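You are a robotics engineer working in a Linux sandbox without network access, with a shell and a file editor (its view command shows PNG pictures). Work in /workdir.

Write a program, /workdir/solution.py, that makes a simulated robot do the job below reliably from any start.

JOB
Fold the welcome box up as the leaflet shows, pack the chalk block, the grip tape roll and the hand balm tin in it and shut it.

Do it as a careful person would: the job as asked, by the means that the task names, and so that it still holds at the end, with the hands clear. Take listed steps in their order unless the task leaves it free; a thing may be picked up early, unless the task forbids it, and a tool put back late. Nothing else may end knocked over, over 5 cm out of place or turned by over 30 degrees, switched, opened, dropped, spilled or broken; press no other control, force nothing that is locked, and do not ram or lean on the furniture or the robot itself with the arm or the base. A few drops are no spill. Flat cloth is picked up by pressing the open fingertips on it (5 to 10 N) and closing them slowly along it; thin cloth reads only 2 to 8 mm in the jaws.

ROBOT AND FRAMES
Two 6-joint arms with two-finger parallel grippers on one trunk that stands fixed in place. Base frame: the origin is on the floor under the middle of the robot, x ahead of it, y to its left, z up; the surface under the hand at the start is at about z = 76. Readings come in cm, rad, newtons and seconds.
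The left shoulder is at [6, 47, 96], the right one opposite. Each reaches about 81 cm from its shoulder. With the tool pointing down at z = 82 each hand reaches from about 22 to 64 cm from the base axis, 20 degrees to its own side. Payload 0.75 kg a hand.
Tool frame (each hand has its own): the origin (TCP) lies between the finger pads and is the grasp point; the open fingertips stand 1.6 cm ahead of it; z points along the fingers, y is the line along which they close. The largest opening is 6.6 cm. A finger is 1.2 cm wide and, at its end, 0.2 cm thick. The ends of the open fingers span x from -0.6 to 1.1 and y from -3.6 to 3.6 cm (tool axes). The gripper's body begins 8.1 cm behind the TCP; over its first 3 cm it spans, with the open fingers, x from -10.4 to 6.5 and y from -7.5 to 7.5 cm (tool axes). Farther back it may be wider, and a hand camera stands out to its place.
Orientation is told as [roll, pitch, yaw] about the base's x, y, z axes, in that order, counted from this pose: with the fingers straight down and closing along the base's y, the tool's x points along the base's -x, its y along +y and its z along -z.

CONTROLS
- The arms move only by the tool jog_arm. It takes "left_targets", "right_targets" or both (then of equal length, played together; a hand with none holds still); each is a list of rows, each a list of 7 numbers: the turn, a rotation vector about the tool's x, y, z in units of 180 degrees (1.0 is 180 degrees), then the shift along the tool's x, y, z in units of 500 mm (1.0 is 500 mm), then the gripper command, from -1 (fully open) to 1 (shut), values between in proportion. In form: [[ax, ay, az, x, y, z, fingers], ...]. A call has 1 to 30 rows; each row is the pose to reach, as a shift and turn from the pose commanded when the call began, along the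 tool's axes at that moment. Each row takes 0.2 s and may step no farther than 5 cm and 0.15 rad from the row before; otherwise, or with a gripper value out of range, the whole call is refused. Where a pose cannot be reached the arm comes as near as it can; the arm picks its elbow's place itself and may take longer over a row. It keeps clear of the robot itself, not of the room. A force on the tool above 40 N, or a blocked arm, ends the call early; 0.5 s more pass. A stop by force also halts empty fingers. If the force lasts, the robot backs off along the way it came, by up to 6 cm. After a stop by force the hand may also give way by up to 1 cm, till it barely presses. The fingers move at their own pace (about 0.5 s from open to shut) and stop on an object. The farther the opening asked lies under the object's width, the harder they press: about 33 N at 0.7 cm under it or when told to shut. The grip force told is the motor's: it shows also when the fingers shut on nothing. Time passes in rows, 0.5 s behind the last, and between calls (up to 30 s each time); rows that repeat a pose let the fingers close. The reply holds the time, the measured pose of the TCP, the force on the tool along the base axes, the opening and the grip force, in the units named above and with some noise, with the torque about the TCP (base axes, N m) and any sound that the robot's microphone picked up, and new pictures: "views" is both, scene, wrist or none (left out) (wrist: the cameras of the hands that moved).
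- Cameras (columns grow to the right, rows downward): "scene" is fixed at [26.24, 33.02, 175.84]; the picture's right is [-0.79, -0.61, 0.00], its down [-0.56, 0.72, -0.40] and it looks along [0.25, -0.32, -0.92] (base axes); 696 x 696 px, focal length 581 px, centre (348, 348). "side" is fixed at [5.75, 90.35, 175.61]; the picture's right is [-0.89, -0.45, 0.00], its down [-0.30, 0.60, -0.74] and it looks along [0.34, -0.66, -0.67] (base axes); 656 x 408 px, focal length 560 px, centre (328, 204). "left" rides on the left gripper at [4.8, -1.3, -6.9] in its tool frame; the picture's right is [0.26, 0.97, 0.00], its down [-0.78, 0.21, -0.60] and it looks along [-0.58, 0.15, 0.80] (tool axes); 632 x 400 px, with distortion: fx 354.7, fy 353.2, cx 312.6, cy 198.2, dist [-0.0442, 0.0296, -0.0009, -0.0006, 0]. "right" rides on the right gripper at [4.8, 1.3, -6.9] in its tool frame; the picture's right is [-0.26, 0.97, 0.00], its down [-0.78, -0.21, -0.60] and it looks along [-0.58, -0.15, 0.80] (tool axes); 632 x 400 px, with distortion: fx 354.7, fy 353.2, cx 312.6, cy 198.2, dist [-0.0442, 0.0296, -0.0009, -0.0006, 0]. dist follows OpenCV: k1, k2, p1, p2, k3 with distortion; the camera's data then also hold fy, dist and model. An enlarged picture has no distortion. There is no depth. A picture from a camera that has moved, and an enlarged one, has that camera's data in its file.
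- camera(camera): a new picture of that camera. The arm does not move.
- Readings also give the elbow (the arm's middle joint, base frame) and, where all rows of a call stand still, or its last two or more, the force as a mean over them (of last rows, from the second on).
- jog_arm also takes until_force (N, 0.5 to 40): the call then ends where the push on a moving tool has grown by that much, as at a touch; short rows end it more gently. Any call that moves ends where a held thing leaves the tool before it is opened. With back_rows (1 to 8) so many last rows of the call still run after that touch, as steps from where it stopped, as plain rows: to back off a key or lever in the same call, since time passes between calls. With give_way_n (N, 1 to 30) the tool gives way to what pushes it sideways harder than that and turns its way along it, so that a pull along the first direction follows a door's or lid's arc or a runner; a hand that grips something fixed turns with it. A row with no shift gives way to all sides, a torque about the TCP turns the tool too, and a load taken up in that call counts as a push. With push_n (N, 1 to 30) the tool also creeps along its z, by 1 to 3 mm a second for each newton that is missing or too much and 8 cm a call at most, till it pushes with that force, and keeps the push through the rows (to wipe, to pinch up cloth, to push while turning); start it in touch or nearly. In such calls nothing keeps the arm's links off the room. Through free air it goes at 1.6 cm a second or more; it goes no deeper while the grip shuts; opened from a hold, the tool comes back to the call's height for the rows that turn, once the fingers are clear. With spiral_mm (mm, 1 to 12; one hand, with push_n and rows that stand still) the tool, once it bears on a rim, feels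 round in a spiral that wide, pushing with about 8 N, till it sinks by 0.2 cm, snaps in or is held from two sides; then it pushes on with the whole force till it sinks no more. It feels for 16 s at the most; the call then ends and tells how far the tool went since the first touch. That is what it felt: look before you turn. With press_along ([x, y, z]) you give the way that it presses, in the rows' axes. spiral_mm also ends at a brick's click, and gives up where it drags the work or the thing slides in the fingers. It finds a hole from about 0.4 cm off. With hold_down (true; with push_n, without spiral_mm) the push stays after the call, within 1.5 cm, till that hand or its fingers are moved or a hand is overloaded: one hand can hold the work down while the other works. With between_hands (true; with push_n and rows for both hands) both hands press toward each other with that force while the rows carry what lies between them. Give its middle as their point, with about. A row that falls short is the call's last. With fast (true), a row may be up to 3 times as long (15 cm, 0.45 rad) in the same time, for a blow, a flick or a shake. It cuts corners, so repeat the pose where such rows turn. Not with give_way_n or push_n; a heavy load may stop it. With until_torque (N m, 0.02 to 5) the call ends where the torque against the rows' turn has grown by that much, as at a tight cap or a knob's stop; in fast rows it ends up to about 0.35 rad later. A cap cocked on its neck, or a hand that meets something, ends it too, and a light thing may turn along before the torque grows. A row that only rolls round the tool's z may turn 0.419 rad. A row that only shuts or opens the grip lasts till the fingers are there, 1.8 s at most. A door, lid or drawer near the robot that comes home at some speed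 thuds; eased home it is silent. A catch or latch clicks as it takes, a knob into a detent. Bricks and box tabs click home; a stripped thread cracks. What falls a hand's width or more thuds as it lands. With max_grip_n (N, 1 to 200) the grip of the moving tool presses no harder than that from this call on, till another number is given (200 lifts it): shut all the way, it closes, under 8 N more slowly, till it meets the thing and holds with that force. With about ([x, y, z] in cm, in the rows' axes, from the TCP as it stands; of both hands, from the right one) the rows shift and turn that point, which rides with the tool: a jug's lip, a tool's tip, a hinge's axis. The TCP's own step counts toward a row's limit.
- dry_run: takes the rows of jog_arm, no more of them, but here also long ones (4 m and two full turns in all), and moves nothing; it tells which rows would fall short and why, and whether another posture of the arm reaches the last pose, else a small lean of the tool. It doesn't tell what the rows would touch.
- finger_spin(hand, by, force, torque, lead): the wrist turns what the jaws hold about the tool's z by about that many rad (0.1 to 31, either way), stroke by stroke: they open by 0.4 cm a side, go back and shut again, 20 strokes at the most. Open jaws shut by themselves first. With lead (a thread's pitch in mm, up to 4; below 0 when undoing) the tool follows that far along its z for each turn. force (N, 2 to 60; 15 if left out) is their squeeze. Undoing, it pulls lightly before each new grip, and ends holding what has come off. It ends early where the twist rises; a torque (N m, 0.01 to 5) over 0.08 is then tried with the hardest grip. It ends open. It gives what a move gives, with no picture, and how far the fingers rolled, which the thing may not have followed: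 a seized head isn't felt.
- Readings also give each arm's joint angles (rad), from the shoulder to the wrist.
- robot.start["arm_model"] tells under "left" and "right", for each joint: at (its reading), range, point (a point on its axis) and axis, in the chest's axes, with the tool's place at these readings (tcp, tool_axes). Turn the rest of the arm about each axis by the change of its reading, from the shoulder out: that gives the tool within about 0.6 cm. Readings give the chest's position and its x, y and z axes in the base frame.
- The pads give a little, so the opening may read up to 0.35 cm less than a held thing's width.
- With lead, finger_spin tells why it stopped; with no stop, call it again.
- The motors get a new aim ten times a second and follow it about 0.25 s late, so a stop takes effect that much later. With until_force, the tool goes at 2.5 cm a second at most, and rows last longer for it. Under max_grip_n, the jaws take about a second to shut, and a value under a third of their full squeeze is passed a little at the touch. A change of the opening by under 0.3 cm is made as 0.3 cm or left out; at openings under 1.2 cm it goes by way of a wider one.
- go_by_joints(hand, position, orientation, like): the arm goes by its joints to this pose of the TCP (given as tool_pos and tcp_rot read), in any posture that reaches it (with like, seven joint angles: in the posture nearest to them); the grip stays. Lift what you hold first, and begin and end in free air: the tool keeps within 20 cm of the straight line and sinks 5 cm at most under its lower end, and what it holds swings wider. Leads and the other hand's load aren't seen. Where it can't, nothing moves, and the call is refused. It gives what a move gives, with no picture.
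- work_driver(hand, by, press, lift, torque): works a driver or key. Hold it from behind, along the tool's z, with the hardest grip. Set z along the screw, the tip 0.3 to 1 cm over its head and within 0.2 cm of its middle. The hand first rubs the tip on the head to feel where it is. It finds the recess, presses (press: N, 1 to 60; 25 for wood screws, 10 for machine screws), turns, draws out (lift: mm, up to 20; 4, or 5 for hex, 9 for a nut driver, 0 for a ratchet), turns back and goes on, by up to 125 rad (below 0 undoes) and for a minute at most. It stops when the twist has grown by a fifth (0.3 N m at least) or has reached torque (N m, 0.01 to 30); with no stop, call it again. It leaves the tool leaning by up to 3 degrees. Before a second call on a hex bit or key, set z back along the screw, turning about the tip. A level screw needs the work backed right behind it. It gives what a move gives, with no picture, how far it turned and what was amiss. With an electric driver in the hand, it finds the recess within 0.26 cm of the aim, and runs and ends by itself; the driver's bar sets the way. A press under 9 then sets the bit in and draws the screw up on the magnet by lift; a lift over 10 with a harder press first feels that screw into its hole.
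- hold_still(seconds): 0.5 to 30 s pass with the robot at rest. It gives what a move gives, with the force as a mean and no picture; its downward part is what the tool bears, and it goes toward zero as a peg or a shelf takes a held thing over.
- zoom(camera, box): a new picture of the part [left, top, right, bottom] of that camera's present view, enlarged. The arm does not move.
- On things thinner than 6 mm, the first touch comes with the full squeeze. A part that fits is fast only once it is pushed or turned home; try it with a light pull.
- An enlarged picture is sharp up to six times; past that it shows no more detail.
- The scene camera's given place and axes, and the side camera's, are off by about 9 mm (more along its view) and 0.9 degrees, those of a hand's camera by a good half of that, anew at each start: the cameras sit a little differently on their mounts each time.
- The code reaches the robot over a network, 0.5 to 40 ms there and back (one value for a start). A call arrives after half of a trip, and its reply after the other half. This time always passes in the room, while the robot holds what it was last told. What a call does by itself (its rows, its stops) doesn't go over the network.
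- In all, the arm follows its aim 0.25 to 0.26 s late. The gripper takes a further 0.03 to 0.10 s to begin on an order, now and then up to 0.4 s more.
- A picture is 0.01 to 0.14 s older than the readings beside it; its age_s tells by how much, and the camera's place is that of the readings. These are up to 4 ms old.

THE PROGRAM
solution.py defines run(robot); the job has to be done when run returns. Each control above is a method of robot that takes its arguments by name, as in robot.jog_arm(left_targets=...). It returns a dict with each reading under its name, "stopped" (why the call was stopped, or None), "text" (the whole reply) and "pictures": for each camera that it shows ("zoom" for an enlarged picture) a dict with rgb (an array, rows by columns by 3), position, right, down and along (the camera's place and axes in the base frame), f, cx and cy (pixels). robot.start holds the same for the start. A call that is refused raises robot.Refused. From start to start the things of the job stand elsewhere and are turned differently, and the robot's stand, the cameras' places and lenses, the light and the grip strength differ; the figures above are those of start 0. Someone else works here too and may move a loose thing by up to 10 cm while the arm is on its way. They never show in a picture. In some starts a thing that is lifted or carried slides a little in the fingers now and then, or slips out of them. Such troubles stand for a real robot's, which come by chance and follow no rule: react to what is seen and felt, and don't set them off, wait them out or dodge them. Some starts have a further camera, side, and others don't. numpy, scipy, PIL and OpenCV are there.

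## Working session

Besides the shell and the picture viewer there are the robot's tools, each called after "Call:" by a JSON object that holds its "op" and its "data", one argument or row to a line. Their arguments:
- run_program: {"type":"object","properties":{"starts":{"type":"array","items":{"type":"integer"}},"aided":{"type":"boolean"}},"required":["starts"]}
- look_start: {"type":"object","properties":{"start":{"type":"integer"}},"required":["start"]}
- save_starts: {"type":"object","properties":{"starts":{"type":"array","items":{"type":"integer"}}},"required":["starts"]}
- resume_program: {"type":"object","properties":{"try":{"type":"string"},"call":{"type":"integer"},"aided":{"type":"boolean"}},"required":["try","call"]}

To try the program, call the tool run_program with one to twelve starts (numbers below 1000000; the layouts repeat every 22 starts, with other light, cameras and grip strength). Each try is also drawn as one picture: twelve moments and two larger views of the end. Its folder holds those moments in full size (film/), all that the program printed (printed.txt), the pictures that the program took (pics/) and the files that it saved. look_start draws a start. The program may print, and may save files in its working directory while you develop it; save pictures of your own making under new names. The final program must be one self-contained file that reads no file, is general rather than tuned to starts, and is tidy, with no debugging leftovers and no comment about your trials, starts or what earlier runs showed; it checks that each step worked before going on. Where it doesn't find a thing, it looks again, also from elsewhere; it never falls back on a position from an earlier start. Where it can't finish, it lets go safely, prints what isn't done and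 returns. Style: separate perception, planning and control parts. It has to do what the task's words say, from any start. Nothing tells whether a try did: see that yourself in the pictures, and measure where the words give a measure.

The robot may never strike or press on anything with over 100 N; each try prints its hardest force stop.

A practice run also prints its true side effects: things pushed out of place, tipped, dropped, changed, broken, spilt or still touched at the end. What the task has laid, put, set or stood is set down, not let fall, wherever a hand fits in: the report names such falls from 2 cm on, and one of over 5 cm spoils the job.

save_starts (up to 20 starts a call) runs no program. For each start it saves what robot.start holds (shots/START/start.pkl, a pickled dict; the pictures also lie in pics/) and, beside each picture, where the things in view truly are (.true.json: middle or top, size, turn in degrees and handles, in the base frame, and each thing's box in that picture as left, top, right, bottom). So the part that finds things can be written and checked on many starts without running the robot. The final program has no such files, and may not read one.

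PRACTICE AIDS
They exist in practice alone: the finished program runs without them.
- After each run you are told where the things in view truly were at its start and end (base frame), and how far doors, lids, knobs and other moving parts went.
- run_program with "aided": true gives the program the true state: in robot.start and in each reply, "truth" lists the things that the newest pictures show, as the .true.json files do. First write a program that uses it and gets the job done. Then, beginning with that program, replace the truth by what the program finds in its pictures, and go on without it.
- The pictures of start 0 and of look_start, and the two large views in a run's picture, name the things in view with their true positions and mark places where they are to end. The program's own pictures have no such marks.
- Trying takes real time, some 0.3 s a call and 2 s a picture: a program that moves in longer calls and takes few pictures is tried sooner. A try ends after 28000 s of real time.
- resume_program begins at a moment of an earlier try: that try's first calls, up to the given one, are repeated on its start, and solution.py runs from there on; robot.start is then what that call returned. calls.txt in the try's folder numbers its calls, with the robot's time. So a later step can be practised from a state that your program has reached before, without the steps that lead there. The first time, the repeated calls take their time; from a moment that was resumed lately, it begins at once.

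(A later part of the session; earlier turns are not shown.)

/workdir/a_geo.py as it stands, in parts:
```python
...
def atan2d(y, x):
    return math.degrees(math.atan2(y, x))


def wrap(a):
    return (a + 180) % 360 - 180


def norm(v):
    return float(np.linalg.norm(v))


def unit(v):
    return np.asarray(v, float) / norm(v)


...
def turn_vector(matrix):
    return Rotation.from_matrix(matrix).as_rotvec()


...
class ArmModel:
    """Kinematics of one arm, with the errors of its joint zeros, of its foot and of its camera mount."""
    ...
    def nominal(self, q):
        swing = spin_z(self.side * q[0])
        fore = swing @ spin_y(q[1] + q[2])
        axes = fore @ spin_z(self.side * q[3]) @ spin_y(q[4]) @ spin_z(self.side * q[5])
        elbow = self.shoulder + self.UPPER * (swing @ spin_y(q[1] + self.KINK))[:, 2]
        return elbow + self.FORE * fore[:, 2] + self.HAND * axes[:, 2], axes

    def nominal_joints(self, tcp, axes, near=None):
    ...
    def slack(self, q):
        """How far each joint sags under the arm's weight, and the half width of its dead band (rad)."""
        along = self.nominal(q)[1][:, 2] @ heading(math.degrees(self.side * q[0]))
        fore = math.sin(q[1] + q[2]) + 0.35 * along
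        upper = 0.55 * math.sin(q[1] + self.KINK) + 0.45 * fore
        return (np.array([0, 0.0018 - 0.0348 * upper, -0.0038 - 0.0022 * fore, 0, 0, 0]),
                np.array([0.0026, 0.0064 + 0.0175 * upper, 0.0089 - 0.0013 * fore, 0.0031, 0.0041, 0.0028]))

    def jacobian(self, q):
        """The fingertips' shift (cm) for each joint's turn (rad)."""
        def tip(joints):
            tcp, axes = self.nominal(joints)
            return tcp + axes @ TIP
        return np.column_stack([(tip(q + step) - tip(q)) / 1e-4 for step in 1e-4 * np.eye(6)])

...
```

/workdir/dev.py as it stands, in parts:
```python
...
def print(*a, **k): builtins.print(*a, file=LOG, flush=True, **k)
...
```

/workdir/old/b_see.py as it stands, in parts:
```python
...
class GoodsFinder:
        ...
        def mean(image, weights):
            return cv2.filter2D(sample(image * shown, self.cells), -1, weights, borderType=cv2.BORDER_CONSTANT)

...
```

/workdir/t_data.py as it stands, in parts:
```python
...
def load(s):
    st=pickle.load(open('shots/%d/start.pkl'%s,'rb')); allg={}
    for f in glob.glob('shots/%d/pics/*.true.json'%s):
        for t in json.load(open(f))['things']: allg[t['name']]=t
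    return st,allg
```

```bash
cd /workdir && cat > t_pin.py <<'EOF'
import re,sys,glob,pickle,os
import numpy as np
exec(open('a_geo.py').read())
np.set_printoptions(precision=2, suppress=True, linewidth=200)
def models(d,n):
    fs=sorted(glob.glob(d+'/s[0-9]*.pkl'),key=lambda f:int(re.search(r's(\d+)\.pkl',f).group(1)))
    f=[f for f in fs if int(re.search(r's(\d+)\.pkl',f).group(1))<=n][-1]
    s=pickle.load(open(f,'rb')); m=ArmModel.__new__(ArmModel); m.__dict__.update(s[3]); return m
for d in sorted(sum((glob.glob('runs/%s'%r) for r in sys.argv[1:]),[])):
    L=open(d+'/log.txt').read().split('\n'); log=pickle.load(open(d+'/log.pkl','rb'))
    print(d); cnt=0
    for i,l in enumerate(L):
        m=re.search(r'note bent to (5[5-9])\b',l)
        if not m or any('>>' in x for x in L[i-4:i]): continue
        F=[x for x in L[i-4:i] if ' lag ' in x][-3:]
        n=int(l.split()[0]); M=models(d,n); out=[]
        for x in F[:2]:
            f=eval(re.search(r'F (\[.*?\])',x).group(1))
            e=[e for e in log if list(e[6])==f][0]
            tip,ax=M.tip(e[5]); mt,ma=M.tip(e[1]); y=ma[:,1]*np.sign(-ma[2,1])
            ya=ax[:,1]*np.sign(ax[:,1]@y)
            out.append('A%.2f B%.2f lagout %.2f'%((tip-3.3*ya)[2]-76,(tip+3.3*ya)[2]-76,(tip-mt)@y))
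        w=re.search(r' w ([\d.]+)',F[-1]).group(1); gf=re.search(r' w ([\d.]+) gf ([\d.]+)',F[1])
        cnt+=1
        if cnt<int(os.environ.get('N',12)) or float(w)>4.5: print(' ',n,tip.round(0)[:2],'dir%4.0f'%wrap(atan2d(y[1],y[0])-atan2d(tip[1]-47,tip[0]-6)),'lean %3.0f'%np.degrees(np.arcsin(ax[2,0])),*out,gf.group(1),gf.group(2),'->',w)
EOF
N=9 python3 t_pin.py 069_start14 069_start11 069_start7 069_start3
```

```text
runs/069_start11
  25 [37. 10.] dir -96 lean  -0 A0.24 B-0.03 lagout -0.03 A0.23 B-0.03 lagout -0.05 6.58 6.6 -> 5.66
  69 [56. 31.] dir  23 lean  12 A0.43 B0.13 lagout -0.28 A0.42 B0.14 lagout -0.24 6.27 6.5 -> 5.46
  158 [41. 18.] dir -49 lean   0 A0.31 B0.05 lagout -0.07 A0.29 B0.02 lagout -0.17 6.56 6.2 -> 5.73
  218 [41. 27.] dir -60 lean  -0 A0.34 B0.08 lagout 0.17 A0.35 B0.07 lagout 0.11 6.54 7.3 -> 5.58
  355 [51. 44.] dir   0 lean  24 A0.48 B0.25 lagout 0.07 A0.49 B0.26 lagout 0.02 6.56 6.5 -> 1.42
  365 [50. 45.] dir   2 lean  23 A0.53 B0.26 lagout 0.05 A0.52 B0.27 lagout 0.05 6.54 6.9 -> 1.34
  375 [49. 45.] dir   4 lean  23 A0.51 B0.27 lagout 0.19 A0.49 B0.26 lagout 0.07 6.54 7.4 -> 0.0
  385 [48. 45.] dir   5 lean  23 A0.50 B0.26 lagout 0.24 A0.52 B0.27 lagout 0.15 6.54 7.2 -> 1.76
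  433 [49. 45.] dir   3 lean  23 A0.51 B0.27 lagout 0.10 A0.51 B0.27 lagout 0.02 6.54 6.1 -> 5.66
  468 [40. 46.] dir 174 lean   0 A0.27 B0.01 lagout 0.13 A0.28 B0.01 lagout -0.00 6.34 7.0 -> 5.12
  502 [52. 49.] dir  76 lean  -0 A0.23 B-0.05 lagout -0.00 A0.23 B-0.05 lagout -0.03 6.56 7.1 -> 5.62
runs/069_start14
  25 [34.  8.] dir-111 lean -11 A0.31 B0.05 lagout 0.19 A0.29 B0.05 lagout 0.06 6.53 8.7 -> 5.68
  87 [50. 30.] dir  21 lean  12 A0.40 B0.10 lagout -0.25 A0.38 B0.09 lagout -0.16 5.94 5.6 -> 5.12
  195 [42. 19.] dir -50 lean   0 A0.29 B0.02 lagout -0.16 A0.33 B0.04 lagout -0.24 6.57 9.0 -> 5.68
  259 [42. 30.] dir -62 lean  -0 A0.34 B0.06 lagout 0.10 A0.33 B0.06 lagout -0.12 6.53 7.7 -> 5.61
  359 [51. 45.] dir   0 lean  23 A0.48 B0.23 lagout 0.10 A0.49 B0.25 lagout -0.03 6.53 6.8 -> 0.0
  369 [50. 45.] dir   2 lean  23 A0.49 B0.25 lagout 0.14 A0.48 B0.24 lagout 0.03 6.53 8.2 -> 1.45
  379 [49. 45.] dir   3 lean  24 A0.48 B0.25 lagout 0.15 A0.48 B0.25 lagout 0.09 6.53 9.0 -> 1.25
  389 [48. 45.] dir   5 lean  23 A0.48 B0.26 lagout 0.16 A0.49 B0.25 lagout 0.11 6.53 8.1 -> 1.39
  699 [48. 45.] dir   4 lean  24 A0.44 B0.23 lagout 0.18 A0.46 B0.22 lagout 0.13 6.57 9.0 -> 5.54
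runs/069_start3
  25 [50. 44.] dir  56 lean   0 A0.24 B-0.04 lagout -0.01 A0.21 B-0.07 lagout -0.11 6.54 7.9 -> 5.6
  67 [53. 29.] dir  21 lean  12 A0.39 B0.05 lagout -0.31 A0.36 B0.04 lagout -0.38 5.52 6.5 -> 4.98
  152 [37. 18.] dir -49 lean   0 A0.26 B-0.02 lagout -0.02 A0.27 B-0.01 lagout -0.11 6.56 8.3 -> 5.72
  211 [38. 29.] dir -62 lean   0 A0.32 B0.03 lagout 0.11 A0.30 B0.02 lagout -0.07 6.54 8.0 -> 5.6
  319 [51. 45.] dir   1 lean  23 A0.47 B0.25 lagout 0.13 A0.48 B0.26 lagout 0.06 6.56 8.3 -> 0.48
  329 [50. 45.] dir   2 lean  23 A0.50 B0.27 lagout 0.11 A0.50 B0.27 lagout 0.09 6.52 6.8 -> 5.64
runs/069_start7
  25 [43. 27.] dir 121 lean   0 A0.21 B-0.07 lagout 0.24 A0.19 B-0.06 lagout 0.17 6.56 8.7 -> 5.66
  79 [52. 29.] dir  20 lean  12 A0.36 B0.09 lagout 0.05 A0.35 B0.08 lagout 0.08 6.3 4.8 -> 5.47
  220 [45. 19.] dir -46 lean  -0 A0.27 B-0.00 lagout -0.11 A0.26 B-0.01 lagout -0.22 6.56 8.9 -> 5.73
  269 [44. 27.] dir -54 lean  -0 A0.28 B0.00 lagout 0.18 A0.28 B-0.00 lagout 0.04 6.56 8.6 -> 5.57
  369 [52. 45.] dir  -1 lean  23 A0.40 B0.15 lagout 0.15 A0.42 B0.15 lagout 0.11 6.56 9.4 -> 1.47
  379 [51. 45.] dir  -0 lean  23 A0.41 B0.15 lagout 0.08 A0.43 B0.15 lagout 0.03 6.56 9.3 -> 1.06
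  389 [50. 45.] dir   1 lean  24 A0.40 B0.13 lagout 0.02 A0.41 B0.14 lagout -0.04 6.56 8.9 -> 0.99
  399 [49. 45.] dir   3 lean  24 A0.43 B0.16 lagout 0.11 A0.46 B0.17 lagout 0.05 6.34 7.7 -> 0.0
  570 [47. 45.] dir   6 lean  24 A0.41 B0.15 lagout -0.05 A0.41 B0.15 lagout -0.09 6.53 8.5 -> 5.63
  631 [40. 46.] dir 173 lean   0 A0.23 B-0.06 lagout 0.02 A0.20 B-0.07 lagout 0.02 6.56 8.6 -> 5.63
  665 [53. 49.] dir  75 lean   0 A0.16 B-0.14 lagout 0.04 A0.17 B-0.11 lagout 0.02 6.56 8.1 -> 5.66
```

```bash
cd /workdir && cat > t_force.py <<'EOF'
import re,sys,glob,pickle,os
import numpy as np
exec(open('a_geo.py').read())
np.set_printoptions(precision=2, suppress=True, linewidth=200)
def J6(M,q):
    tcp,ax=M.nominal(q); cols=[]
    for s in 1e-5*np.eye(6):
        t,a=M.nominal(q+s); cols.append(np.r_[(t-tcp)/100,turn_vector(a@ax.T)]/1e-5)
    return np.array(cols).T
if __name__=='__main__':
  D=[]
  for d in sorted(glob.glob('runs/069_start*')):
    log=pickle.load(open(d+'/log.pkl','rb')); s=pickle.load(open(sorted(glob.glob(d+'/s0*.pkl'))[0],'rb')); M=ArmModel.__new__(ArmModel); M.__dict__.update(s[3])
    for name,q,band,force,aim,qr,F,T in log:
        if name!='left' or norm(force)<7: continue
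        J=J6(M,qr); sag,w=M.slack(q); qa=M.nominal_joints(*aim,near=q)
        tau=-J.T@np.r_[F,T]
        plan=M.STIFFNESS*w*band+M.jacobian(q).T@force/100
        D.append((int(d.split('start')[1]),q,band,force,tau,plan,M.STIFFNESS*(qa-qr-sag),np.array(F),-np.linalg.solve(J.T,plan)[:3],M.STIFFNESS*w*band))
  tau,plan,spring,F,Fp,fr=[np.array([d[k] for d in D]) for k in (4,5,6,7,8,9)]
  print(len(D))
  for j in range(6):
    print(j,'plan fit',np.polyfit(plan[:,j],tau[:,j],1),'rms %.2f'%np.std(tau[:,j]-plan[:,j]),'spring fit',np.polyfit(spring[:,j],tau[:,j],1),'rms %.2f'%np.std(tau[:,j]-spring[:,j]),'fric',np.abs(fr[:,j]).mean().round(2))
  e=np.linalg.norm(F,axis=1)-np.linalg.norm(Fp,axis=1); print('norm err',e.mean(),e.std())
  o=np.argsort(-np.linalg.norm(F,axis=1))
  for i in o[:25]: print(D[i][0],F[i],Fp[i],'%.0f %.0f'%(norm(F[i]),norm(Fp[i])),D[i][2][:3],D[i][3],tau[i][:3],plan[i][:3])
EOF
python3 t_force.py
```

```text
464
0 plan fit [2.   0.07] rms 0.90 spring fit [1.87 0.16] rms 0.81 fric 0.2
1 plan fit [0.89 2.85] rms 2.20 spring fit [0.99 2.54] rms 1.84 fric 2.38
2 plan fit [ 1.01 -0.16] rms 2.36 spring fit [1.   0.73] rms 2.25 fric 2.4
3 plan fit [1.41 0.06] rms 0.58 spring fit [ 1.58 -0.17] rms 0.62 fric 0.15
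4 plan fit [2.32 0.72] rms 2.10 spring fit [2.92 0.24] rms 2.07 fric 0.24
5 plan fit [0.1  0.03] rms 0.15 spring fit [0.21 0.03] rms 0.29 fric 0.11
norm err -1.8409957464616833 6.445839724731404
1 [-21.5  11.8  31.8] [-19.89   8.76  19.92] 40 29 [ 1.  1. -1.] [  3.33  -1.72 -15.  ] [-0.29  9.18 -3.01] [ 0.03  8.22 -0.78]
1 [-20.2  12.2  31.9] [-20.08   8.88  19.91] 40 30 [ 1.  1. -1.] [  3.34  -1.7  -15.  ] [ 0.08  9.35 -2.65] [ 0.02  8.31 -0.72]
1 [-16.5   9.5  34.3] [-19.57   8.62  19.93] 39 29 [ 1.  1. -1.] [  3.34  -1.71 -15.  ] [-0.06 10.71 -0.83] [ 0.03  8.08 -0.85]
9 [-22.5  10.9  30.1] [-19.16   9.36  19.88] 39 29 [-1.  1. -1.] [  3.47  -1.42 -15.  ] [ 1.05  8.38 -3.54] [-0.07  8.09 -0.82]
7 [-12.9  21.3  30.1] [-16.28  19.42  19.95] 39 32 [ 1.  1. -1.] [  0.1   -3.75 -15.  ] [ 4.66  8.71 -2.99] [ 1.52  8.29 -0.99]
11 [-21.2   1.6  32.3] [-17.97   1.91  19.8 ] 39 27 [ 1.  1. -1.] [  3.71  -0.52 -15.  ] [ 0.29  7.08 -3.51] [ 0.33  6.45 -1.36]
7 [-16.3  15.2  30.9] [-16.86  17.59  20.66] 38 32 [ 1.  1. -1.] [  0.   0. -15.] [ 1.5   9.3  -2.24] [ 0.2   8.8  -0.27]
14 [-22.9   9.1  28.3] [-22.18  12.22  20.46] 38 33 [-1.  1. -1.] [  3.62   0.98 -15.  ] [-6.09  9.88 -1.3 ] [-1.91  9.43  0.09]
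11 [-23.6   1.4  29. ] [-22.15   1.91  19.5 ] 37 30 [ 1.  1. -1.] [  3.71  -0.52 -15.  ] [-0.08  6.76 -4.67] [ 0.31  6.99 -1.99]
7 [-15.   15.2  30.6] [-16.88  17.65  20.67] 37 32 [ 1.  1. -1.] [  0.   0. -15.] [ 1.74  9.35 -1.98] [ 0.2   8.8  -0.27]
1 [-15.9  10.1  32.2] [-20.14   8.86  19.88] 37 30 [ 1.  1. -1.] [  3.34  -1.7  -15.  ] [ 0.33 10.8  -0.29] [ 0.02  8.31 -0.72]
1 [-14.9   8.6  33.1] [-19.56   8.61  19.94] 37 29 [ 1.  1. -1.] [  3.34  -1.71 -15.  ] [-0.36  9.89 -0.99] [ 0.03  8.08 -0.85]
11 [-20.6   6.5  29.6] [-19.96   6.27  17.95] 37 28 [-1.  1. -1.] [  0.   0. -12.] [-1.57  7.4  -3.78] [-0.2   6.79 -1.25]
7 [ 8.   7.6 34.8] [ 6.9   4.78 21.19] 37 23 [1. 1. 1.] [ -0.86  -3.65 -14.99] [ 3.52 17.65 11.17] [1.9  9.85 6.3 ]
11 [-23.5   3.5  27.5] [-23.02  10.54  20.21] 36 32 [-1.  1. -1.] [  3.14   2.06 -15.  ] [-7.29  9.93 -0.66] [-2.02  9.56  0.33]
11 [-15.3  13.6  30. ] [-14.24  14.83  19.12] 36 28 [-1.  1. -1.] [  0.   0. -15.] [-1.3  11.08  0.04] [-0.2   9.9   1.38]
11 [12.7  9.5 32.4] [ 6.66  4.93 21.18] 36 23 [1. 1. 1.] [ -0.75  -3.67 -14.99] [ 4.03 17.08 12.27] [1.91 9.87 6.38]
14 [-16.5   6.7  30.5] [-15.08  12.59  19.76] 35 28 [-1.  1. -1.] [  3.62   0.98 -15.  ] [-4.7  11.72  1.84] [-1.9   9.51  1.1 ]
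11 [-14.9   1.2  31.9] [-17.99   1.9   19.72] 35 27 [ 1.  1. -1.] [  3.71  -0.52 -15.  ] [ 0.18  7.69 -1.19] [ 0.33  6.45 -1.36]
14 [-16.2   7.3  30.1] [-15.16  12.64  19.66] 35 28 [-1.  1. -1.] [  3.62   0.98 -15.  ] [-4.13 11.91  2.03] [-1.9   9.51  1.1 ]
3 [-19.    6.9  28.3] [-19.74   6.82  18.05] 35 28 [-1.  1. -1.] [  0.   0. -12.] [-1.23  6.56 -4.05] [-0.2   6.77 -1.28]
9 [-18.3   7.4  28.5] [-19.23   9.39  19.82] 35 29 [-1.  1. -1.] [  3.47  -1.42 -15.  ] [ 0.24  8.77 -1.66] [-0.07  8.09 -0.82]
7 [-20.5   2.9  27.8] [-22.26   2.06  19.39] 35 30 [ 1.  1. -1.] [  3.71  -0.58 -15.  ] [ 0.55  6.8  -3.74] [ 0.33  6.91 -2.07]
11 [-19.6  12.5  25.7] [-29.12  19.55  17.18] 35 39 [ 1.  1. -1.] [  0.   0. -13.] [-1.31  8.84 -1.12] [0.2  9.55 0.65]
14 [-18.5  12.5  26.5] [-24.33  17.42  17.29] 35 35 [ 1.  1. -1.] [  0.   0. -13.] [-1.25  8.92 -1.34] [0.2  9.24 0.51]
```

```bash
cd /workdir && cat > t_force2.py <<'EOF'
from t_force import *
D=[]
for d in sorted(glob.glob('runs/069_start*')):
    log=pickle.load(open(d+'/log.pkl','rb')); s=pickle.load(open(sorted(glob.glob(d+'/s0*.pkl'))[0],'rb')); M=ArmModel.__new__(ArmModel); M.__dict__.update(s[3])
    for name,q,band,force,aim,qr,F,T in log:
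        if name!='left': continue
        J=J6(M,qr); sag,w=M.slack(q); qa=M.nominal_joints(*aim,near=q)
        D.append((int(d.split('start')[1]),q,band,force,np.array(F),J,M.STIFFNESS*w,M.STIFFNESS*(qa-qr-sag),M.nominal(qr)[0],np.array(T)))
free=[d for d in D if norm(d[3])==0 and norm(d[4])<16]
for nm,inv in (('full',lambda J:np.linalg.inv(J.T)[:3]),('pinv',lambda J:np.linalg.pinv(J[:3].T)),('three',lambda J:np.c_[np.linalg.inv(J[:3,:3].T),np.zeros((3,3))])):
    A=np.concatenate([np.c_[-inv(d[5])*(d[6]*d[2]),-inv(d[5])[:,1:3]*d[6][1:3]] for d in free]); b=np.concatenate([d[4] for d in free])
    c=np.linalg.lstsq(A,b,rcond=None)[0]; print(nm,c,'rms',np.std(A@c-b),'med',np.median(np.abs(A@c-b)),np.std(b))
    if nm=='pinv':
        for d in [d for d in D if norm(d[3])>14][::6][:50]:
            fr=np.c_[-inv(d[5])*(d[6]*d[2]),-inv(d[5])[:,1:3]*d[6][1:3]]@c
            print(d[0],d[8].round(0)[:2],d[2][:3],'plan',(-d[3]).round(0),'read',d[4].round(0),'fric',fr.round(0),'spring',(-inv(d[5])@d[7]).round(0),d[9])
EOF
python3 t_force2.py
```

```text
full [ 0.81  0.77  0.47 -0.65  2.28  0.58 -0.25 -0.08] rms 2.330970137734775 med 0.819494005719454 5.373154434141566
pinv [ 0.93  0.9   1.25  0.56  3.22 -0.   -0.18  0.02] rms 2.3706475359040033 med 1.0752968881734404 5.373154434141566
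1 [43. 24.] [ 1.  1. -1.] plan [-3.  2. 15.] read [-15.   9.  33.] fric [-6.  4.  5.] spring [-12.   8.  24.] [ 0.41  0.95 -0.11]
11 [37.  9.] [-1.  1. -1.] plan [-3. -2. 15.] read [-6. -6. 26.] fric [-5.  5.  5.] spring [-5.  0. 20.] [ 0.5  -0.2  -0.02]
11 [56. 30.] [ 1. -1.  1.] plan [-0. -0. 15.] read [16. -5. 17.] fric [ 7. -2. -6.] spring [10. -3.  7.] [ 0.27  0.94 -0.04]
11 [43. 21.] [-1.  1.  1.] plan [-0. -0. 15.] read [-2. -2. 28.] fric [ 6. -4.  1.] spring [-0. -0. 20.] [ 0.51 -0.09  0.04]
11 [42. 30.] [-1.  1.  1.] plan [ 0. -4. 15.] read [ -1. -10.  30.] fric [ 6. -3.  1.] spring [ 1. -5. 19.] [ 0.28 -0.24  0.28]
11 [49. 47.] [-1. -1.  1.] plan [ 4. -0. 15.] read [-0. -0. 11.] fric [ 12.  -2. -10.] spring [ 4. -0.  6.] [-0.3   0.12 -0.06]
11 [47. 47.] [-1. -1.  1.] plan [ 4.  0. 15.] read [ 1. -1.  6.] fric [ 12.  -2. -10.] spring [ 2. -0.  6.] [-0.2  -0.05 -0.07]
11 [45. 46.] [-1. -1.  1.] plan [ 4.  0. 15.] read [ 2.  0. 12.] fric [ 12.  -2. -10.] spring [ 5. -1.  6.] [-0.45  0.18 -0.22]
11 [48. 47.] [-1. -1.  1.] plan [ 4. -0. 15.] read [ 0.  1. 16.] fric [11. -2. -9.] spring [5. 0. 7.] [-0.46  0.29 -0.2 ]
11 [40. 46.] [ 1.  1. -1.] plan [-4.  1. 15.] read [-15.   1.  32.] fric [-7.  1.  7.] spring [-9.  1. 23.] [ 0.02  0.44 -0.01]
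11 [53. 49.] [ 1. -1.  1.] plan [-0. -0. 15.] read [ 3.  1. 17.] fric [ 8.  1. -7.] spring [ 4.  1. 10.] [-0.34  0.13 -0.1 ]
14 [38.  8.] [-1.  1. -1.] plan [-0. -0. 14.] read [-15.  12.  27.] fric [-4.  5.  4.] spring [-1.  1. 17.] [ 0.35 -0.49  0.1 ]
14 [46. 29.] [ 1. -1.  1.] plan [-0. -0. 15.] read [ 8. -3. 19.] fric [ 7. -3. -7.] spring [ 4. -2.  8.] [0.3  0.99 0.04]
14 [43. 22.] [-1.  1.  1.] plan [-0. -0. 15.] read [ 2. -5. 27.] fric [ 6. -4.  1.] spring [ 5. -5. 17.] [ 0.44 -0.28  0.02]
14 [42. 29.] [-1. -1.  1.] plan [ 0. -4. 15.] read [  6. -12.  15.] fric [ 7. -4. -8.] spring [ 5. -6.  9.] [ 0.42  0.04 -0.01]
14 [52. 45.] [-1. -1.  1.] plan [ 4. -0. 15.] read [13.  1. 15.] fric [ 8. -1. -7.] spring [ 6. -0. 10.] [-0.04  0.09 -0.18]
14 [50. 46.] [-1. -1.  1.] plan [ 4.  0. 15.] read [14.  1. 15.] fric [ 8. -1. -7.] spring [ 9. -0.  9.] [-0.13  0.28 -0.24]
14 [48. 46.] [-1. -1.  1.] plan [ 4.  0. 15.] read [13.  0. 15.] fric [ 8. -1. -7.] spring [10. -1.  9.] [-0.15  0.04 -0.16]
14 [51. 45.] [-1. -1.  1.] plan [ 4. -0. 15.] read [13. -0. 15.] fric [ 8. -1. -7.] spring [ 8. -1.  9.] [-0.12  0.08 -0.15]
14 [49. 46.] [-1. -1.  1.] plan [ 4.  0. 15.] read [13.  0. 16.] fric [ 8. -1. -7.] spring [10. -1.  8.] [-0.18  0.19 -0.1 ]
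14 [52. 45.] [-1. -1.  1.] plan [ 4. -0. 15.] read [12. -0. 15.] fric [ 8. -1. -7.] spring [10. -1.  9.] [-0.01  0.19 -0.2 ]
14 [50. 46.] [-1. -1.  1.] plan [ 4.  0. 15.] read [14.  1. 15.] fric [ 8. -1. -7.] spring [ 9. -1.  9.] [-0.15  0.31 -0.26]
14 [48. 46.] [-1. -1.  1.] plan [ 4.  0. 15.] read [12.  2. 17.] fric [ 8. -1. -7.] spring [ 8. -0.  9.] [-0.21  0.41 -0.26]
14 [52. 45.] [-1. -1.  1.] plan [ 4. -0. 15.] read [15.  1. 16.] fric [ 8. -1. -7.] spring [10. -1.  8.] [-0.02  0.31 -0.27]
14 [50. 46.] [-1. -1.  1.] plan [ 4.  0. 15.] read [13.  2. 15.] fric [ 8. -1. -7.] spring [ 7. -1. 10.] [-0.08  0.3  -0.21]
14 [48. 46.] [-1. -1.  1.] plan [ 4.  0. 15.] read [13.  2. 16.] fric [ 8. -1. -7.] spring [11. -1.  8.] [-0.21  0.26 -0.14]
14 [51. 46.] [-1. -1.  1.] plan [ 4. -0. 15.] read [14.  1. 16.] fric [ 8. -1. -7.] spring [ 9. -1.  9.] [-0.09  0.16 -0.09]
14 [49. 46.] [-1. -1.  1.] plan [ 4.  0. 15.] read [11. -0. 17.] fric [ 8. -1. -7.] spring [11. -1.  8.] [-0.17  0.29 -0.15]
14 [52. 45.] [-1. -1.  1.] plan [ 4. -0. 15.] read [13. -0. 18.] fric [ 8. -1. -7.] spring [ 8. -1.  9.] [ 0.03  0.44 -0.32]
14 [50. 46.] [-1. -1.  1.] plan [ 4. -0. 15.] read [14. -0. 16.] fric [ 8. -1. -7.] spring [ 9. -1.  9.] [-0.05  0.32 -0.29]
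3 [51. 43.] [ 1. -1.  1.] plan [ 2.  3. 15.] read [14.  5. 15.] fric [ 8. -0. -8.] spring [6. 3. 9.] [ 0.08  0.31 -0.01]
3 [50. 28.] [ 1. -1.  1.] plan [ 4.  0. 15.] read [15. -4. 13.] fric [12. -3. -9.] spring [17. -5.  4.] [-0.05  0.1   0.08]
3 [37. 17.] [-1. -1.  1.] plan [-0. -4. 15.] read [  3. -12.  14.] fric [ 5. -6. -8.] spring [ 5. -9.  7.] [ 0.35  0.09 -0.03]
3 [37. 20.] [-1. -1.  1.] plan [-0. -0. 15.] read [ 4. -3. 17.] fric [ 6. -6. -8.] spring [ 1. -1. 10.] [0.63 0.36 0.02]
3 [38. 31.] [-1.  1.  1.] plan [-0. -0. 15.] read [-1. -1. 29.] fric [ 7. -3.  0.] spring [ 1. -0. 19.] [ 0.46 -0.02  0.02]
3 [49. 46.] [-1. -1.  1.] plan [ 4. -0. 15.] read [16.  1. 13.] fric [12. -2. -9.] spring [15. -1.  6.] [-0.37  0.11 -0.13]
7 [42. 23.] [ 1.  1. -1.] plan [-0. -0. 15.] read [-16.  15.  31.] fric [-4.  3.  4.] spring [-4.  3. 19.] [-0.15 -0.1  -0.05]
7 [50. 29.] [ 1. -1.  1.] plan [-0. -0. 15.] read [12. -6. 16.] fric [ 7. -3. -7.] spring [ 1. -0. 10.] [ 0.17  0.75 -0.05]
7 [45. 21.] [-1.  1.  1.] plan [ 1. -4. 15.] read [-3. -8. 29.] fric [ 6. -4.  1.] spring [ 6. -9. 17.] [ 0.32 -0.11  0.16]
7 [44. 27.] [-1. -1.  1.] plan [ 1. -4. 15.] read [ 12. -14.  14.] fric [ 7. -4. -7.] spring [ 8. -8.  7.] [ 0.23  0.23 -0.06]
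7 [52. 46.] [-1. -1.  1.] plan [ 4. -0. 15.] read [18.  1. 16.] fric [ 8. -1. -7.] spring [12. -1.  7.] [ 0.02  0.68 -0.34]
7 [50. 46.] [-1. -1.  1.] plan [ 4. -0. 15.] read [18. -0. 13.] fric [ 8. -1. -7.] spring [10. -0.  8.] [-0.03  0.31 -0.22]
7 [48. 46.] [-1. -1.  1.] plan [ 4.  0. 15.] read [15.  1. 16.] fric [ 8. -1. -7.] spring [13. -1.  7.] [-0.18  0.1  -0.17]
7 [52. 45.] [-1. -1.  1.] plan [ 4. -0. 15.] read [17.  2. 14.] fric [ 8. -1. -7.] spring [15. -1.  6.] [-0.08  0.18 -0.2 ]
7 [50. 46.] [-1. -1.  1.] plan [ 4. -0. 15.] read [19.  0. 12.] fric [ 8. -1. -7.] spring [11. -1.  8.] [-0.1   0.12 -0.16]
7 [48. 46.] [-1. -1.  1.] plan [ 4.  0. 15.] read [16.  1. 16.] fric [ 8. -1. -7.] spring [ 9. -1.  8.] [ 0.11  0.29 -0.2 ]
7 [52. 45.] [-1. -1.  1.] plan [ 4. -0. 15.] read [18. -0. 13.] fric [ 8. -1. -7.] spring [14. -1.  6.] [-0.06  0.13 -0.22]
7 [50. 46.] [-1. -1.  1.] plan [ 4. -0. 15.] read [16.  2. 15.] fric [ 8. -1. -7.] spring [14. -1.  6.] [-0.09  0.33 -0.25]
7 [49. 46.] [-1. -1.  1.] plan [ 4.  0. 15.] read [18.  1. 12.] fric [ 8. -1. -7.] spring [10. -0.  8.] [-0.07  0.21 -0.26]
7 [47. 46.] [-1. -1.  1.] plan [ 4.  0. 15.] read [ 8.  1. 14.] fric [ 8. -1. -7.] spring [ 9. -0.  8.] [ 0.14  0.02 -0.17]
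three [ 0.93  0.85  0.65 -0.    0.    0.   -0.17 -0.01] rms 2.641307424797901 med 1.41090039296011 5.373154434141566
```

```bash
cd /workdir && awk '/^3(5[0-9]|6[0-9]|7[0-9]) |^ +(>> )?3(5[0-9]|6[0-9]|7[0-9]) /' runs/069_start3/log.txt | cut -c1-230 | head -30; echo; awk '/^(2[0-9]|3[0-9]|4[0-9]|5[0-9]) |^ +(>> )?(2[0-9]|3[0-9]|4[0-9]|5[0-9]) /' runs/069_start1/log.txt | cut -c1-150 | head -40
```

```text
351 t862 see left ok [73 73] [41.  25.6  1.7] front=89 top=88 inner=92 ls=90 lfe=90 lbe=71 rs=90 rfe=90 rbe=76 rw=90 | true [41.2, 25.2] 1.0  rw=90 rbe=75 lbe=70 rs=90 ls=90 top=85 inner=94
   353 l lag [ 0.01 -0.08  0.03] F [2.6, -1.5, 5.0] w 4.96 gf 0.0
   354 l lag [-0.11 -0.04 -0.13] F [-0.4, -0.2, 3.1] w 1.36 gf 0.0
   355 l lag [ 0.02 -0.03  0.  ] F [-9.9, 6.0, 1.8] w 0.2 gf 20.8
   356 l lag [0.14 0.01 0.02] F [-0.3, 1.1, -8.3] w 3.0 gf 0.1
   357 l lag [0.09 0.04 0.  ] F [-1.5, 0.1, -8.4] w 3.0 gf 0.2
359 t882 see left ok [164 167] [45.1 26.2 -7.1] front=89 top=88 inner=92 ls=90 lfe=90 lbe=71 rs=90 rfe=90 rbe=75 rw=90 | true [45.4, 25.7] -8.0  ls=90 lbe=70 top=85 lfe=90 inner=94 front=89 rbe=75 rs=90 rfe=90
  >> 361 stopped in row 11 (left hand): the force on the tool passed its limit at 40 N (the readings are from after the stop); the commanded pose is now the measured one
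   361 l lag [0. 0. 0.] F [4.4, -1.0, 4.6] w 6.56 gf 0.0
362 note bent to 57 [45.7, 25.6, 76.2] -8.0 0 lbe=70 rw=90 ls=90 rbe=75 rs=90 lfe=90 inner=94
   363 l lag [0.21 0.04 0.42] F [1.7, -0.2, -7.2] w 6.6 gf 0.0
   364 l lag [0.23 0.16 0.46] F [-1.0, 0.9, -9.0] w 6.6 gf 0.0
   365 l lag [0.16 0.2  0.48] F [-1.8, -0.3, -8.9] w 6.6 gf 0.1
368 t898 see left ok [183 184] [45.5 26.1 -7.3] front=89 top=88 inner=92 ls=90 lfe=90 lbe=71 lw=3 rs=90 rfe=90 rbe=75 rw=90 | true [45.7, 25.6] -8.0  lbe=70 ls=90 rw=90 rbe=75 lfe=90 top=85 rs=90
370 t902 see left ok [239 243] [45.5 26.1 -7.4] front=89 top=88 inner=92 ls=90 lfe=90 lbe=71 lw=2 rs=90 rfe=90 rbe=75 rw=90 | true [45.7, 25.6] -8.0  lbe=70 rw=90 rbe=75 ls=90 rs=90 lfe=90 top=85
373 t910 see left ok [101 101] [45.5 26.1 -7.4] front=89 top=88 inner=92 ls=90 lfe=90 lbe=71 rs=90 rfe=90 rbe=75 rw=91 | true [45.7, 25.6] -8.0  lbe=70 rbe=75 rw=90 ls=90 rs=90 top=85 inner=94
  >> 376 stopped in row 11 (left hand): the force on the tool passed its limit at 40 N (the readings are from after the stop); the commanded pose is now the measured one
   376 l lag [0. 0. 0.] F [-1.5, 0.0, 4.4] w 6.56 gf 0.1
377 note bent to 58 [46.2, 25.6, 76.2] -8.0 0 lbe=70 rw=90 ls=90 rbe=75 rs=90 lfe=90 inner=94
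   378 l lag [0.32 0.03 0.42] F [-2.9, 0.2, -8.7] w 6.6 gf 0.0
   379 l lag [0.35 0.03 0.38] F [-1.8, -1.0, -9.2] w 6.6 gf 0.0

20 t54 see left ok [203 207] [ 50.6  18.9 -27.5]  | true [50.7, 19.2] -27.0  
  >> 22 stopped in row 12 (left hand): the force on the tool passed its limit at 40 N (the readings are from after the stop); the commanded pose is no
   22 l lag [0. 0. 0.] F [-4.4, 2.2, 3.9] w 6.58 gf 0.1
23 note bent to 57 [50.8, 19.1, 76.1] -27.0 0 
   24 l lag [ 0.23 -0.11  0.77] F [8.1, -3.1, -7.2] w 6.6 gf 0.1
   25 l lag [ 0.36 -0.18  0.8 ] F [-1.1, -0.9, -7.9] w 6.6 gf 0.1
   26 l lag [ 0.36 -0.06  0.88] F [-0.4, -0.5, -8.1] w 6.6 gf 0.2
29 t72 see left ok [246 269] [ 50.8  18.8 -27.2]  | true [51.0, 19.1] -27.0  
   31 l lag [-0.02  0.11  0.04] F [-14.9, 8.6, 33.1] w 6.6 gf 0.1
   32 l lag [-0.02  0.11  0.02] F [-16.5, 9.5, 34.3] w 6.55 gf 6.7
  >> 33 stopped in row 3 (left hand): the force on the tool passed its limit at 40 N (the readings are from after the stop); the commanded pose is now
   33 l lag [0. 0. 0.] F [7.8, -1.6, 2.4] w 6.5 gf 5.1
34 note bent to 58 [51.3, 18.8, 76.1] -27.0 0 
   35 l lag [ 0.32 -0.11  0.71] F [7.5, -2.7, -7.8] w 6.6 gf 0.2
   36 l lag [ 0.38 -0.05  0.84] F [-2.0, -0.5, -7.9] w 6.6 gf 0.2
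   37 l lag [0.32 0.01 0.88] F [-0.4, -0.1, -7.6] w 6.6 gf 0.0
40 t98 see left ok [251 287] [ 51.5  18.4 -27.3]  | true [51.6, 18.7] -27.0  
   42 l lag [-0.02  0.16  0.  ] F [-21.5, 11.8, 31.8] w 6.6 gf 0.0
  >> 43 stopped in row 1 (left hand): the force on the tool passed its limit at 40 N (the readings are from after the stop); the commanded pose is now
   43 l lag [0. 0. 0.] F [-4.0, 3.0, 2.4] w 6.55 gf 7.2
44 note bent to 55 [51.8, 18.7, 76.1] -27.0 0 
   45 l lag [ 0.23 -0.09  0.76] F [1.5, -1.6, -6.8] w 6.6 gf 0.0
   46 l lag [ 0.43 -0.08  0.85] F [-1.6, -0.6, -7.4] w 6.6 gf 0.0
   47 l lag [0.38 0.07 0.84] F [0.7, -0.3, -8.2] w 6.6 gf 0.0
50 t117 see left ok [249 271] [ 51.9  18.3 -26.9] ls=2 | true [52.0, 18.6] -27.0  
   52 l lag [0.05 0.13 0.  ] F [-20.2, 12.2, 31.9] w 6.6 gf 0.2
   53 l lag [ 0.09  0.1  -0.  ] F [-15.9, 10.1, 32.2] w 6.58 gf 7.7
  >> 54 stopped in row 19 (left hand): the force on the tool passed its limit at 40 N (the readings are from after the stop); the commanded pose is no
   54 l lag [0. 0. 0.] F [8.3, -2.9, -0.1] w 5.51 gf 0.1
55 note bent to 56 [53.3, 17.7, 76.2] -28.0 0 ls=23
   56 l lag [ 0.29 -0.12  1.05] F [24.4, -9.6, -6.8] w 6.32 gf 0.0
57 note TROUBLE the left arm cannot reach [53.4, 17.7, 76.1] -28.0 0 ls=23
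   58 l lag [ 0.31 -0.14  1.  ] F [18.3, -8.2, -6.8] w 6.6 gf 0.1
59 note TROUBLE the left arm cannot reach [53.4, 17.7, 76.1] -28.0 0 ls=23
```

```bash
cd /workdir && cat > t_force3.py <<'EOF'
from t_force import *
D=[]
for d in sorted(glob.glob('runs/069_start*')):
    log=pickle.load(open(d+'/log.pkl','rb')); s=pickle.load(open(sorted(glob.glob(d+'/s0*.pkl'))[0],'rb')); M=ArmModel.__new__(ArmModel); M.__dict__.update(s[3])
    for name,q,band,force,aim,qr,F,T in log:
        if name!='left': continue
        J=J6(M,qr); sag,w=M.slack(q); qa=M.nominal_joints(*aim,near=q)
        lag=M.tip(qr)[0]-M.tip(q)[0]
        D.append((int(d.split('start')[1]),q,band,force,np.array(F),J,M.STIFFNESS*w,M.STIFFNESS*(qa-qr-sag),M.nominal(qr)[0],np.array(T),lag))
P=[d for d in D if norm(d[3])>11 and norm(d[10])<0.4]
print(len(P))
for nm,inv in (('full',lambda J:np.linalg.inv(J.T)[:3]),('pinv',lambda J:np.linalg.pinv(J[:3].T)),('three',lambda J:np.c_[np.linalg.inv(J[:3,:3].T),np.zeros((3,3))])):
    X=lambda d:np.c_[-d[3],-inv(d[5])[:,:3]*(d[6]*d[2])[:3],-inv(d[5])[:,1:3]]
    A=np.concatenate([X(d) for d in P]); b=np.concatenate([d[4] for d in P])
    c=np.linalg.lstsq(A,b,rcond=None)[0]; e=np.array([norm(d[4])-norm(X(d)@c) for d in P]); print(nm,c,'rms',np.std(A@c-b),'med',np.median(np.abs(A@c-b)),'norm',e.std(), np.percentile(e,[5,50,95,100]))
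import collections
G=collections.defaultdict(list)
for d in P: G[tuple(np.round(d[2][1:3]).astype(int))].append(d)
for k,v in G.items():
    R=np.array([[d[4]@unit((d[8]-[6,47,0])*[1,1,0]),d[4][2],norm(d[4]),norm(d[3]),norm((d[8]-[6,47,0])[:2])] for d in v]); print(k,len(v),R.mean(0),R.std(0),R.max(0))
for d in sorted(G[(1,-1)],key=lambda d:norm((d[8]-[6,47,0])[:2])): print(d[0],'r %.0f'%norm((d[8]-[6,47,0])[:2]),'plan',d[3].round(0),'read %.0f %.0f | %.0f'%(d[4]@unit((d[8]-[6,47,0])*[1,1,0]),d[4][2],norm(d[4])),d[10])
EOF
python3 t_force3.py
```

```text
319
full [ 1.4   2.63  1.03  0.48  0.34 -0.33] rms 2.7468898845604466 med 1.4339185289160152 norm 2.8191353206499397 [-4.8   0.15  4.64  8.6 ]
pinv [ 2.2  -1.18  1.06  1.4  -4.57 -3.84] rms 2.937848691165914 med 1.6712702108630069 norm 3.0997441693369914 [-4.9   0.81  5.21  9.75]
three [ 2.06  0.48  0.82  0.8  -3.59 -2.66] rms 2.9070841685431534 med 1.6604086662098467 norm 3.1359650039457763 [-4.61  0.83  5.33 10.19]
(np.int64(1), np.int64(-1)) 63 [-16.8   27.67  32.95  14.09  42.06] [4.87 2.51 3.6  1.33 5.72] [ 1.17 34.3  40.16 15.46 51.96]
(np.int64(-1), np.int64(1)) 195 [12.72 15.01 20.16 15.11 44.24] [4.25 1.83 2.83 0.85 2.59] [22.67 20.4  26.89 15.49 53.46]
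(np.int64(1), np.int64(1)) 59 [ 1.38 27.42 28.13 14.24 43.58] [3.99 2.85 3.11 1.18 3.3 ] [13.17 34.8  36.51 15.49 49.44]
(np.int64(0), np.int64(-1)) 1 [-5.38 16.1  17.17 12.   43.49] [0. 0. 0. 0. 0.] [-5.38 16.1  17.17 12.   43.49]
(np.int64(-1), np.int64(-1)) 1 [-1.61  8.6   9.32 12.   37.93] [0. 0. 0. 0. 0.] [-1.61  8.6   9.32 12.   37.93]
7 r 33 plan [  4.  -1. -15.] read -15 26 | 30 [-0.01 -0.01 -0.04]
7 r 33 plan [  4.  -1. -15.] read -13 31 | 34 [-0.02 -0.   -0.06]
7 r 33 plan [  0.   0. -13.] read -16 26 | 31 [-0.17  0.12 -0.12]
11 r 34 plan [  4.  -1. -15.] read -21 32 | 39 [-0.14 -0.04  0.01]
7 r 34 plan [  0.   0. -15.] read -15 29 | 33 [-0.02  0.13 -0.02]
11 r 34 plan [  4.  -1. -15.] read -15 32 | 35 [-0.   -0.04  0.02]
14 r 34 plan [  0.   0. -14.] read -13 25 | 29 [ 0.04  0.04 -0.07]
3 r 34 plan [  0.   0. -14.] read -13 24 | 28 [-0.02  0.05 -0.08]
7 r 35 plan [  0.   0. -12.] read -14 23 | 27 [-0.11  0.09 -0.18]
11 r 35 plan [  0.   0. -14.] read -14 26 | 29 [ 0.15  0.03 -0.02]
11 r 35 plan [  0.   0. -15.] read -15 28 | 32 [0.02 0.04 0.01]
7 r 36 plan [  4.  -1. -15.] read -21 28 | 35 [ 0.18 -0.02 -0.17]
3 r 36 plan [  0.   0. -12.] read -16 26 | 30 [ 0.01  0.09 -0.17]
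14 r 36 plan [  0.   0. -12.] read -16 25 | 30 [ 0.01  0.   -0.11]
11 r 36 plan [  4.  -1. -15.] read -24 29 | 37 [ 0.02  0.01 -0.17]
11 r 36 plan [  0.   0. -12.] read -17 26 | 32 [ 0.08  0.03 -0.09]
7 r 37 plan [  0.   0. -13.] read -19 27 | 33 [-0.03  0.14 -0.24]
3 r 37 plan [  0.   0. -12.] read -20 28 | 35 [-0.32  0.07 -0.12]
11 r 38 plan [  0.   0. -12.] read -21 30 | 37 [-0.05  0.02 -0.02]
11 r 38 plan [  0.   0. -13.] read -18 26 | 32 [ 0.05  0.06 -0.17]
7 r 38 plan [  0.   0. -13.] read -14 24 | 28 [ 0.03 -0.13 -0.11]
11 r 38 plan [  0.   0. -12.] read -20 27 | 34 [-0.16  0.1  -0.02]
11 r 39 plan [  0.   0. -12.] read -20 25 | 32 [-0.11  0.12 -0.08]
7 r 39 plan [  0.   0. -12.] read -17 26 | 31 [ 0.03 -0.12 -0.13]
14 r 39 plan [  0.   0. -13.] read -18 26 | 32 [-0.08  0.08 -0.07]
14 r 40 plan [  0.   0. -12.] read -18 25 | 31 [-0.04  0.06 -0.14]
7 r 41 plan [  0.  -4. -15.] read -6 26 | 27 [ 0.14  0.24 -0.08]
7 r 41 plan [  0.  -4. -15.] read -7 27 | 29 [ 0.14  0.17 -0.09]
7 r 42 plan [  0.   0. -15.] read -13 29 | 31 [-0.05  0.03 -0.09]
7 r 42 plan [  0.  -4. -15.] read -22 30 | 39 [ 0.2   0.19 -0.12]
7 r 43 plan [  0.   0. -15.] read -13 26 | 29 [-0.12 -0.07 -0.08]
7 r 43 plan [  0.   0. -15.] read -22 31 | 38 [-0.03  0.03 -0.24]
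7 r 43 plan [  0.   0. -15.] read -21 31 | 37 [-0.02  0.01 -0.24]
1 r 43 plan [  3.  -2. -15.] read -17 33 | 37 [-0.02  0.11  0.04]
1 r 43 plan [  3.  -2. -15.] read -19 34 | 39 [-0.02  0.11  0.02]
9 r 43 plan [  3.  -1. -15.] read -25 30 | 39 [-0.08 -0.05 -0.01]
7 r 43 plan [  0.   0. -12.] read -21 27 | 34 [-0.1   0.12 -0.11]
9 r 43 plan [  3.  -1. -15.] read -20 28 | 35 [ 0.03 -0.08 -0.01]
1 r 44 plan [  3.  -2. -15.] read -24 32 | 40 [-0.02  0.16  0.  ]
9 r 44 plan [  0.   0. -15.] read -14 28 | 31 [-0.11 -0.14 -0.02]
1 r 45 plan [  3.  -2. -15.] read -24 32 | 40 [0.05 0.13 0.  ]
1 r 45 plan [  3.  -2. -15.] read -19 32 | 37 [ 0.09  0.1  -0.  ]
11 r 45 plan [  0.   0. -12.] read -16 27 | 31 [-0.04  0.01 -0.03]
11 r 46 plan [  0.   0. -13.] read -17 28 | 33 [-0.09 -0.09 -0.17]
7 r 46 plan [  0.   0. -13.] read -12 26 | 29 [-0.06 -0.04 -0.12]
7 r 46 plan [  0.   0. -13.] read -6 28 | 29 [-0.07 -0.11 -0.2 ]
14 r 48 plan [  4.   1. -15.] read -15 30 | 35 [-0.21  0.06 -0.09]
14 r 48 plan [  4.   1. -15.] read -15 30 | 35 [-0.07  0.04 -0.1 ]
11 r 49 plan [  0.   0. -15.] read -20 30 | 36 [ 0.01  0.16 -0.08]
14 r 49 plan [  0.   0. -15.] read -13 27 | 30 [-0.    0.07 -0.1 ]
11 r 49 plan [  3.   2. -15.] read -11 23 | 27 [ 0.13 -0.13 -0.04]
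11 r 49 plan [  3.   2. -15.] read 1 26 | 28 [ 0.14 -0.12 -0.05]
7 r 49 plan [  0.   0. -13.] read -18 24 | 30 [ 0.03  0.2  -0.08]
11 r 49 plan [  0.   0. -14.] read -12 26 | 29 [ 0.09  0.17 -0.26]
11 r 50 plan [  0.   0. -14.] read -10 26 | 28 [ 0.1   0.17 -0.26]
11 r 50 plan [  3.   2. -15.] read -18 28 | 36 [-0.11 -0.27 -0.1 ]
14 r 50 plan [  4.   1. -15.] read -21 28 | 38 [-0.1  -0.1  -0.19]
14 r 50 plan [  0.   0. -14.] read -18 27 | 32 [-0.01  0.01 -0.27]
14 r 50 plan [  0.   0. -14.] read -19 27 | 33 [ 0.01  0.01 -0.27]
14 r 50 plan [  0.   0. -13.] read -22 26 | 35 [-0.12  0.13 -0.11]
3 r 50 plan [  0.   0. -13.] read -20 27 | 34 [-0.11  0.19 -0.11]
11 r 50 plan [  0.   0. -13.] read -22 25 | 33 [-0.1   0.28 -0.11]
11 r 52 plan [  0.   0. -13.] read -23 26 | 35 [-0.23  0.15 -0.11]
```

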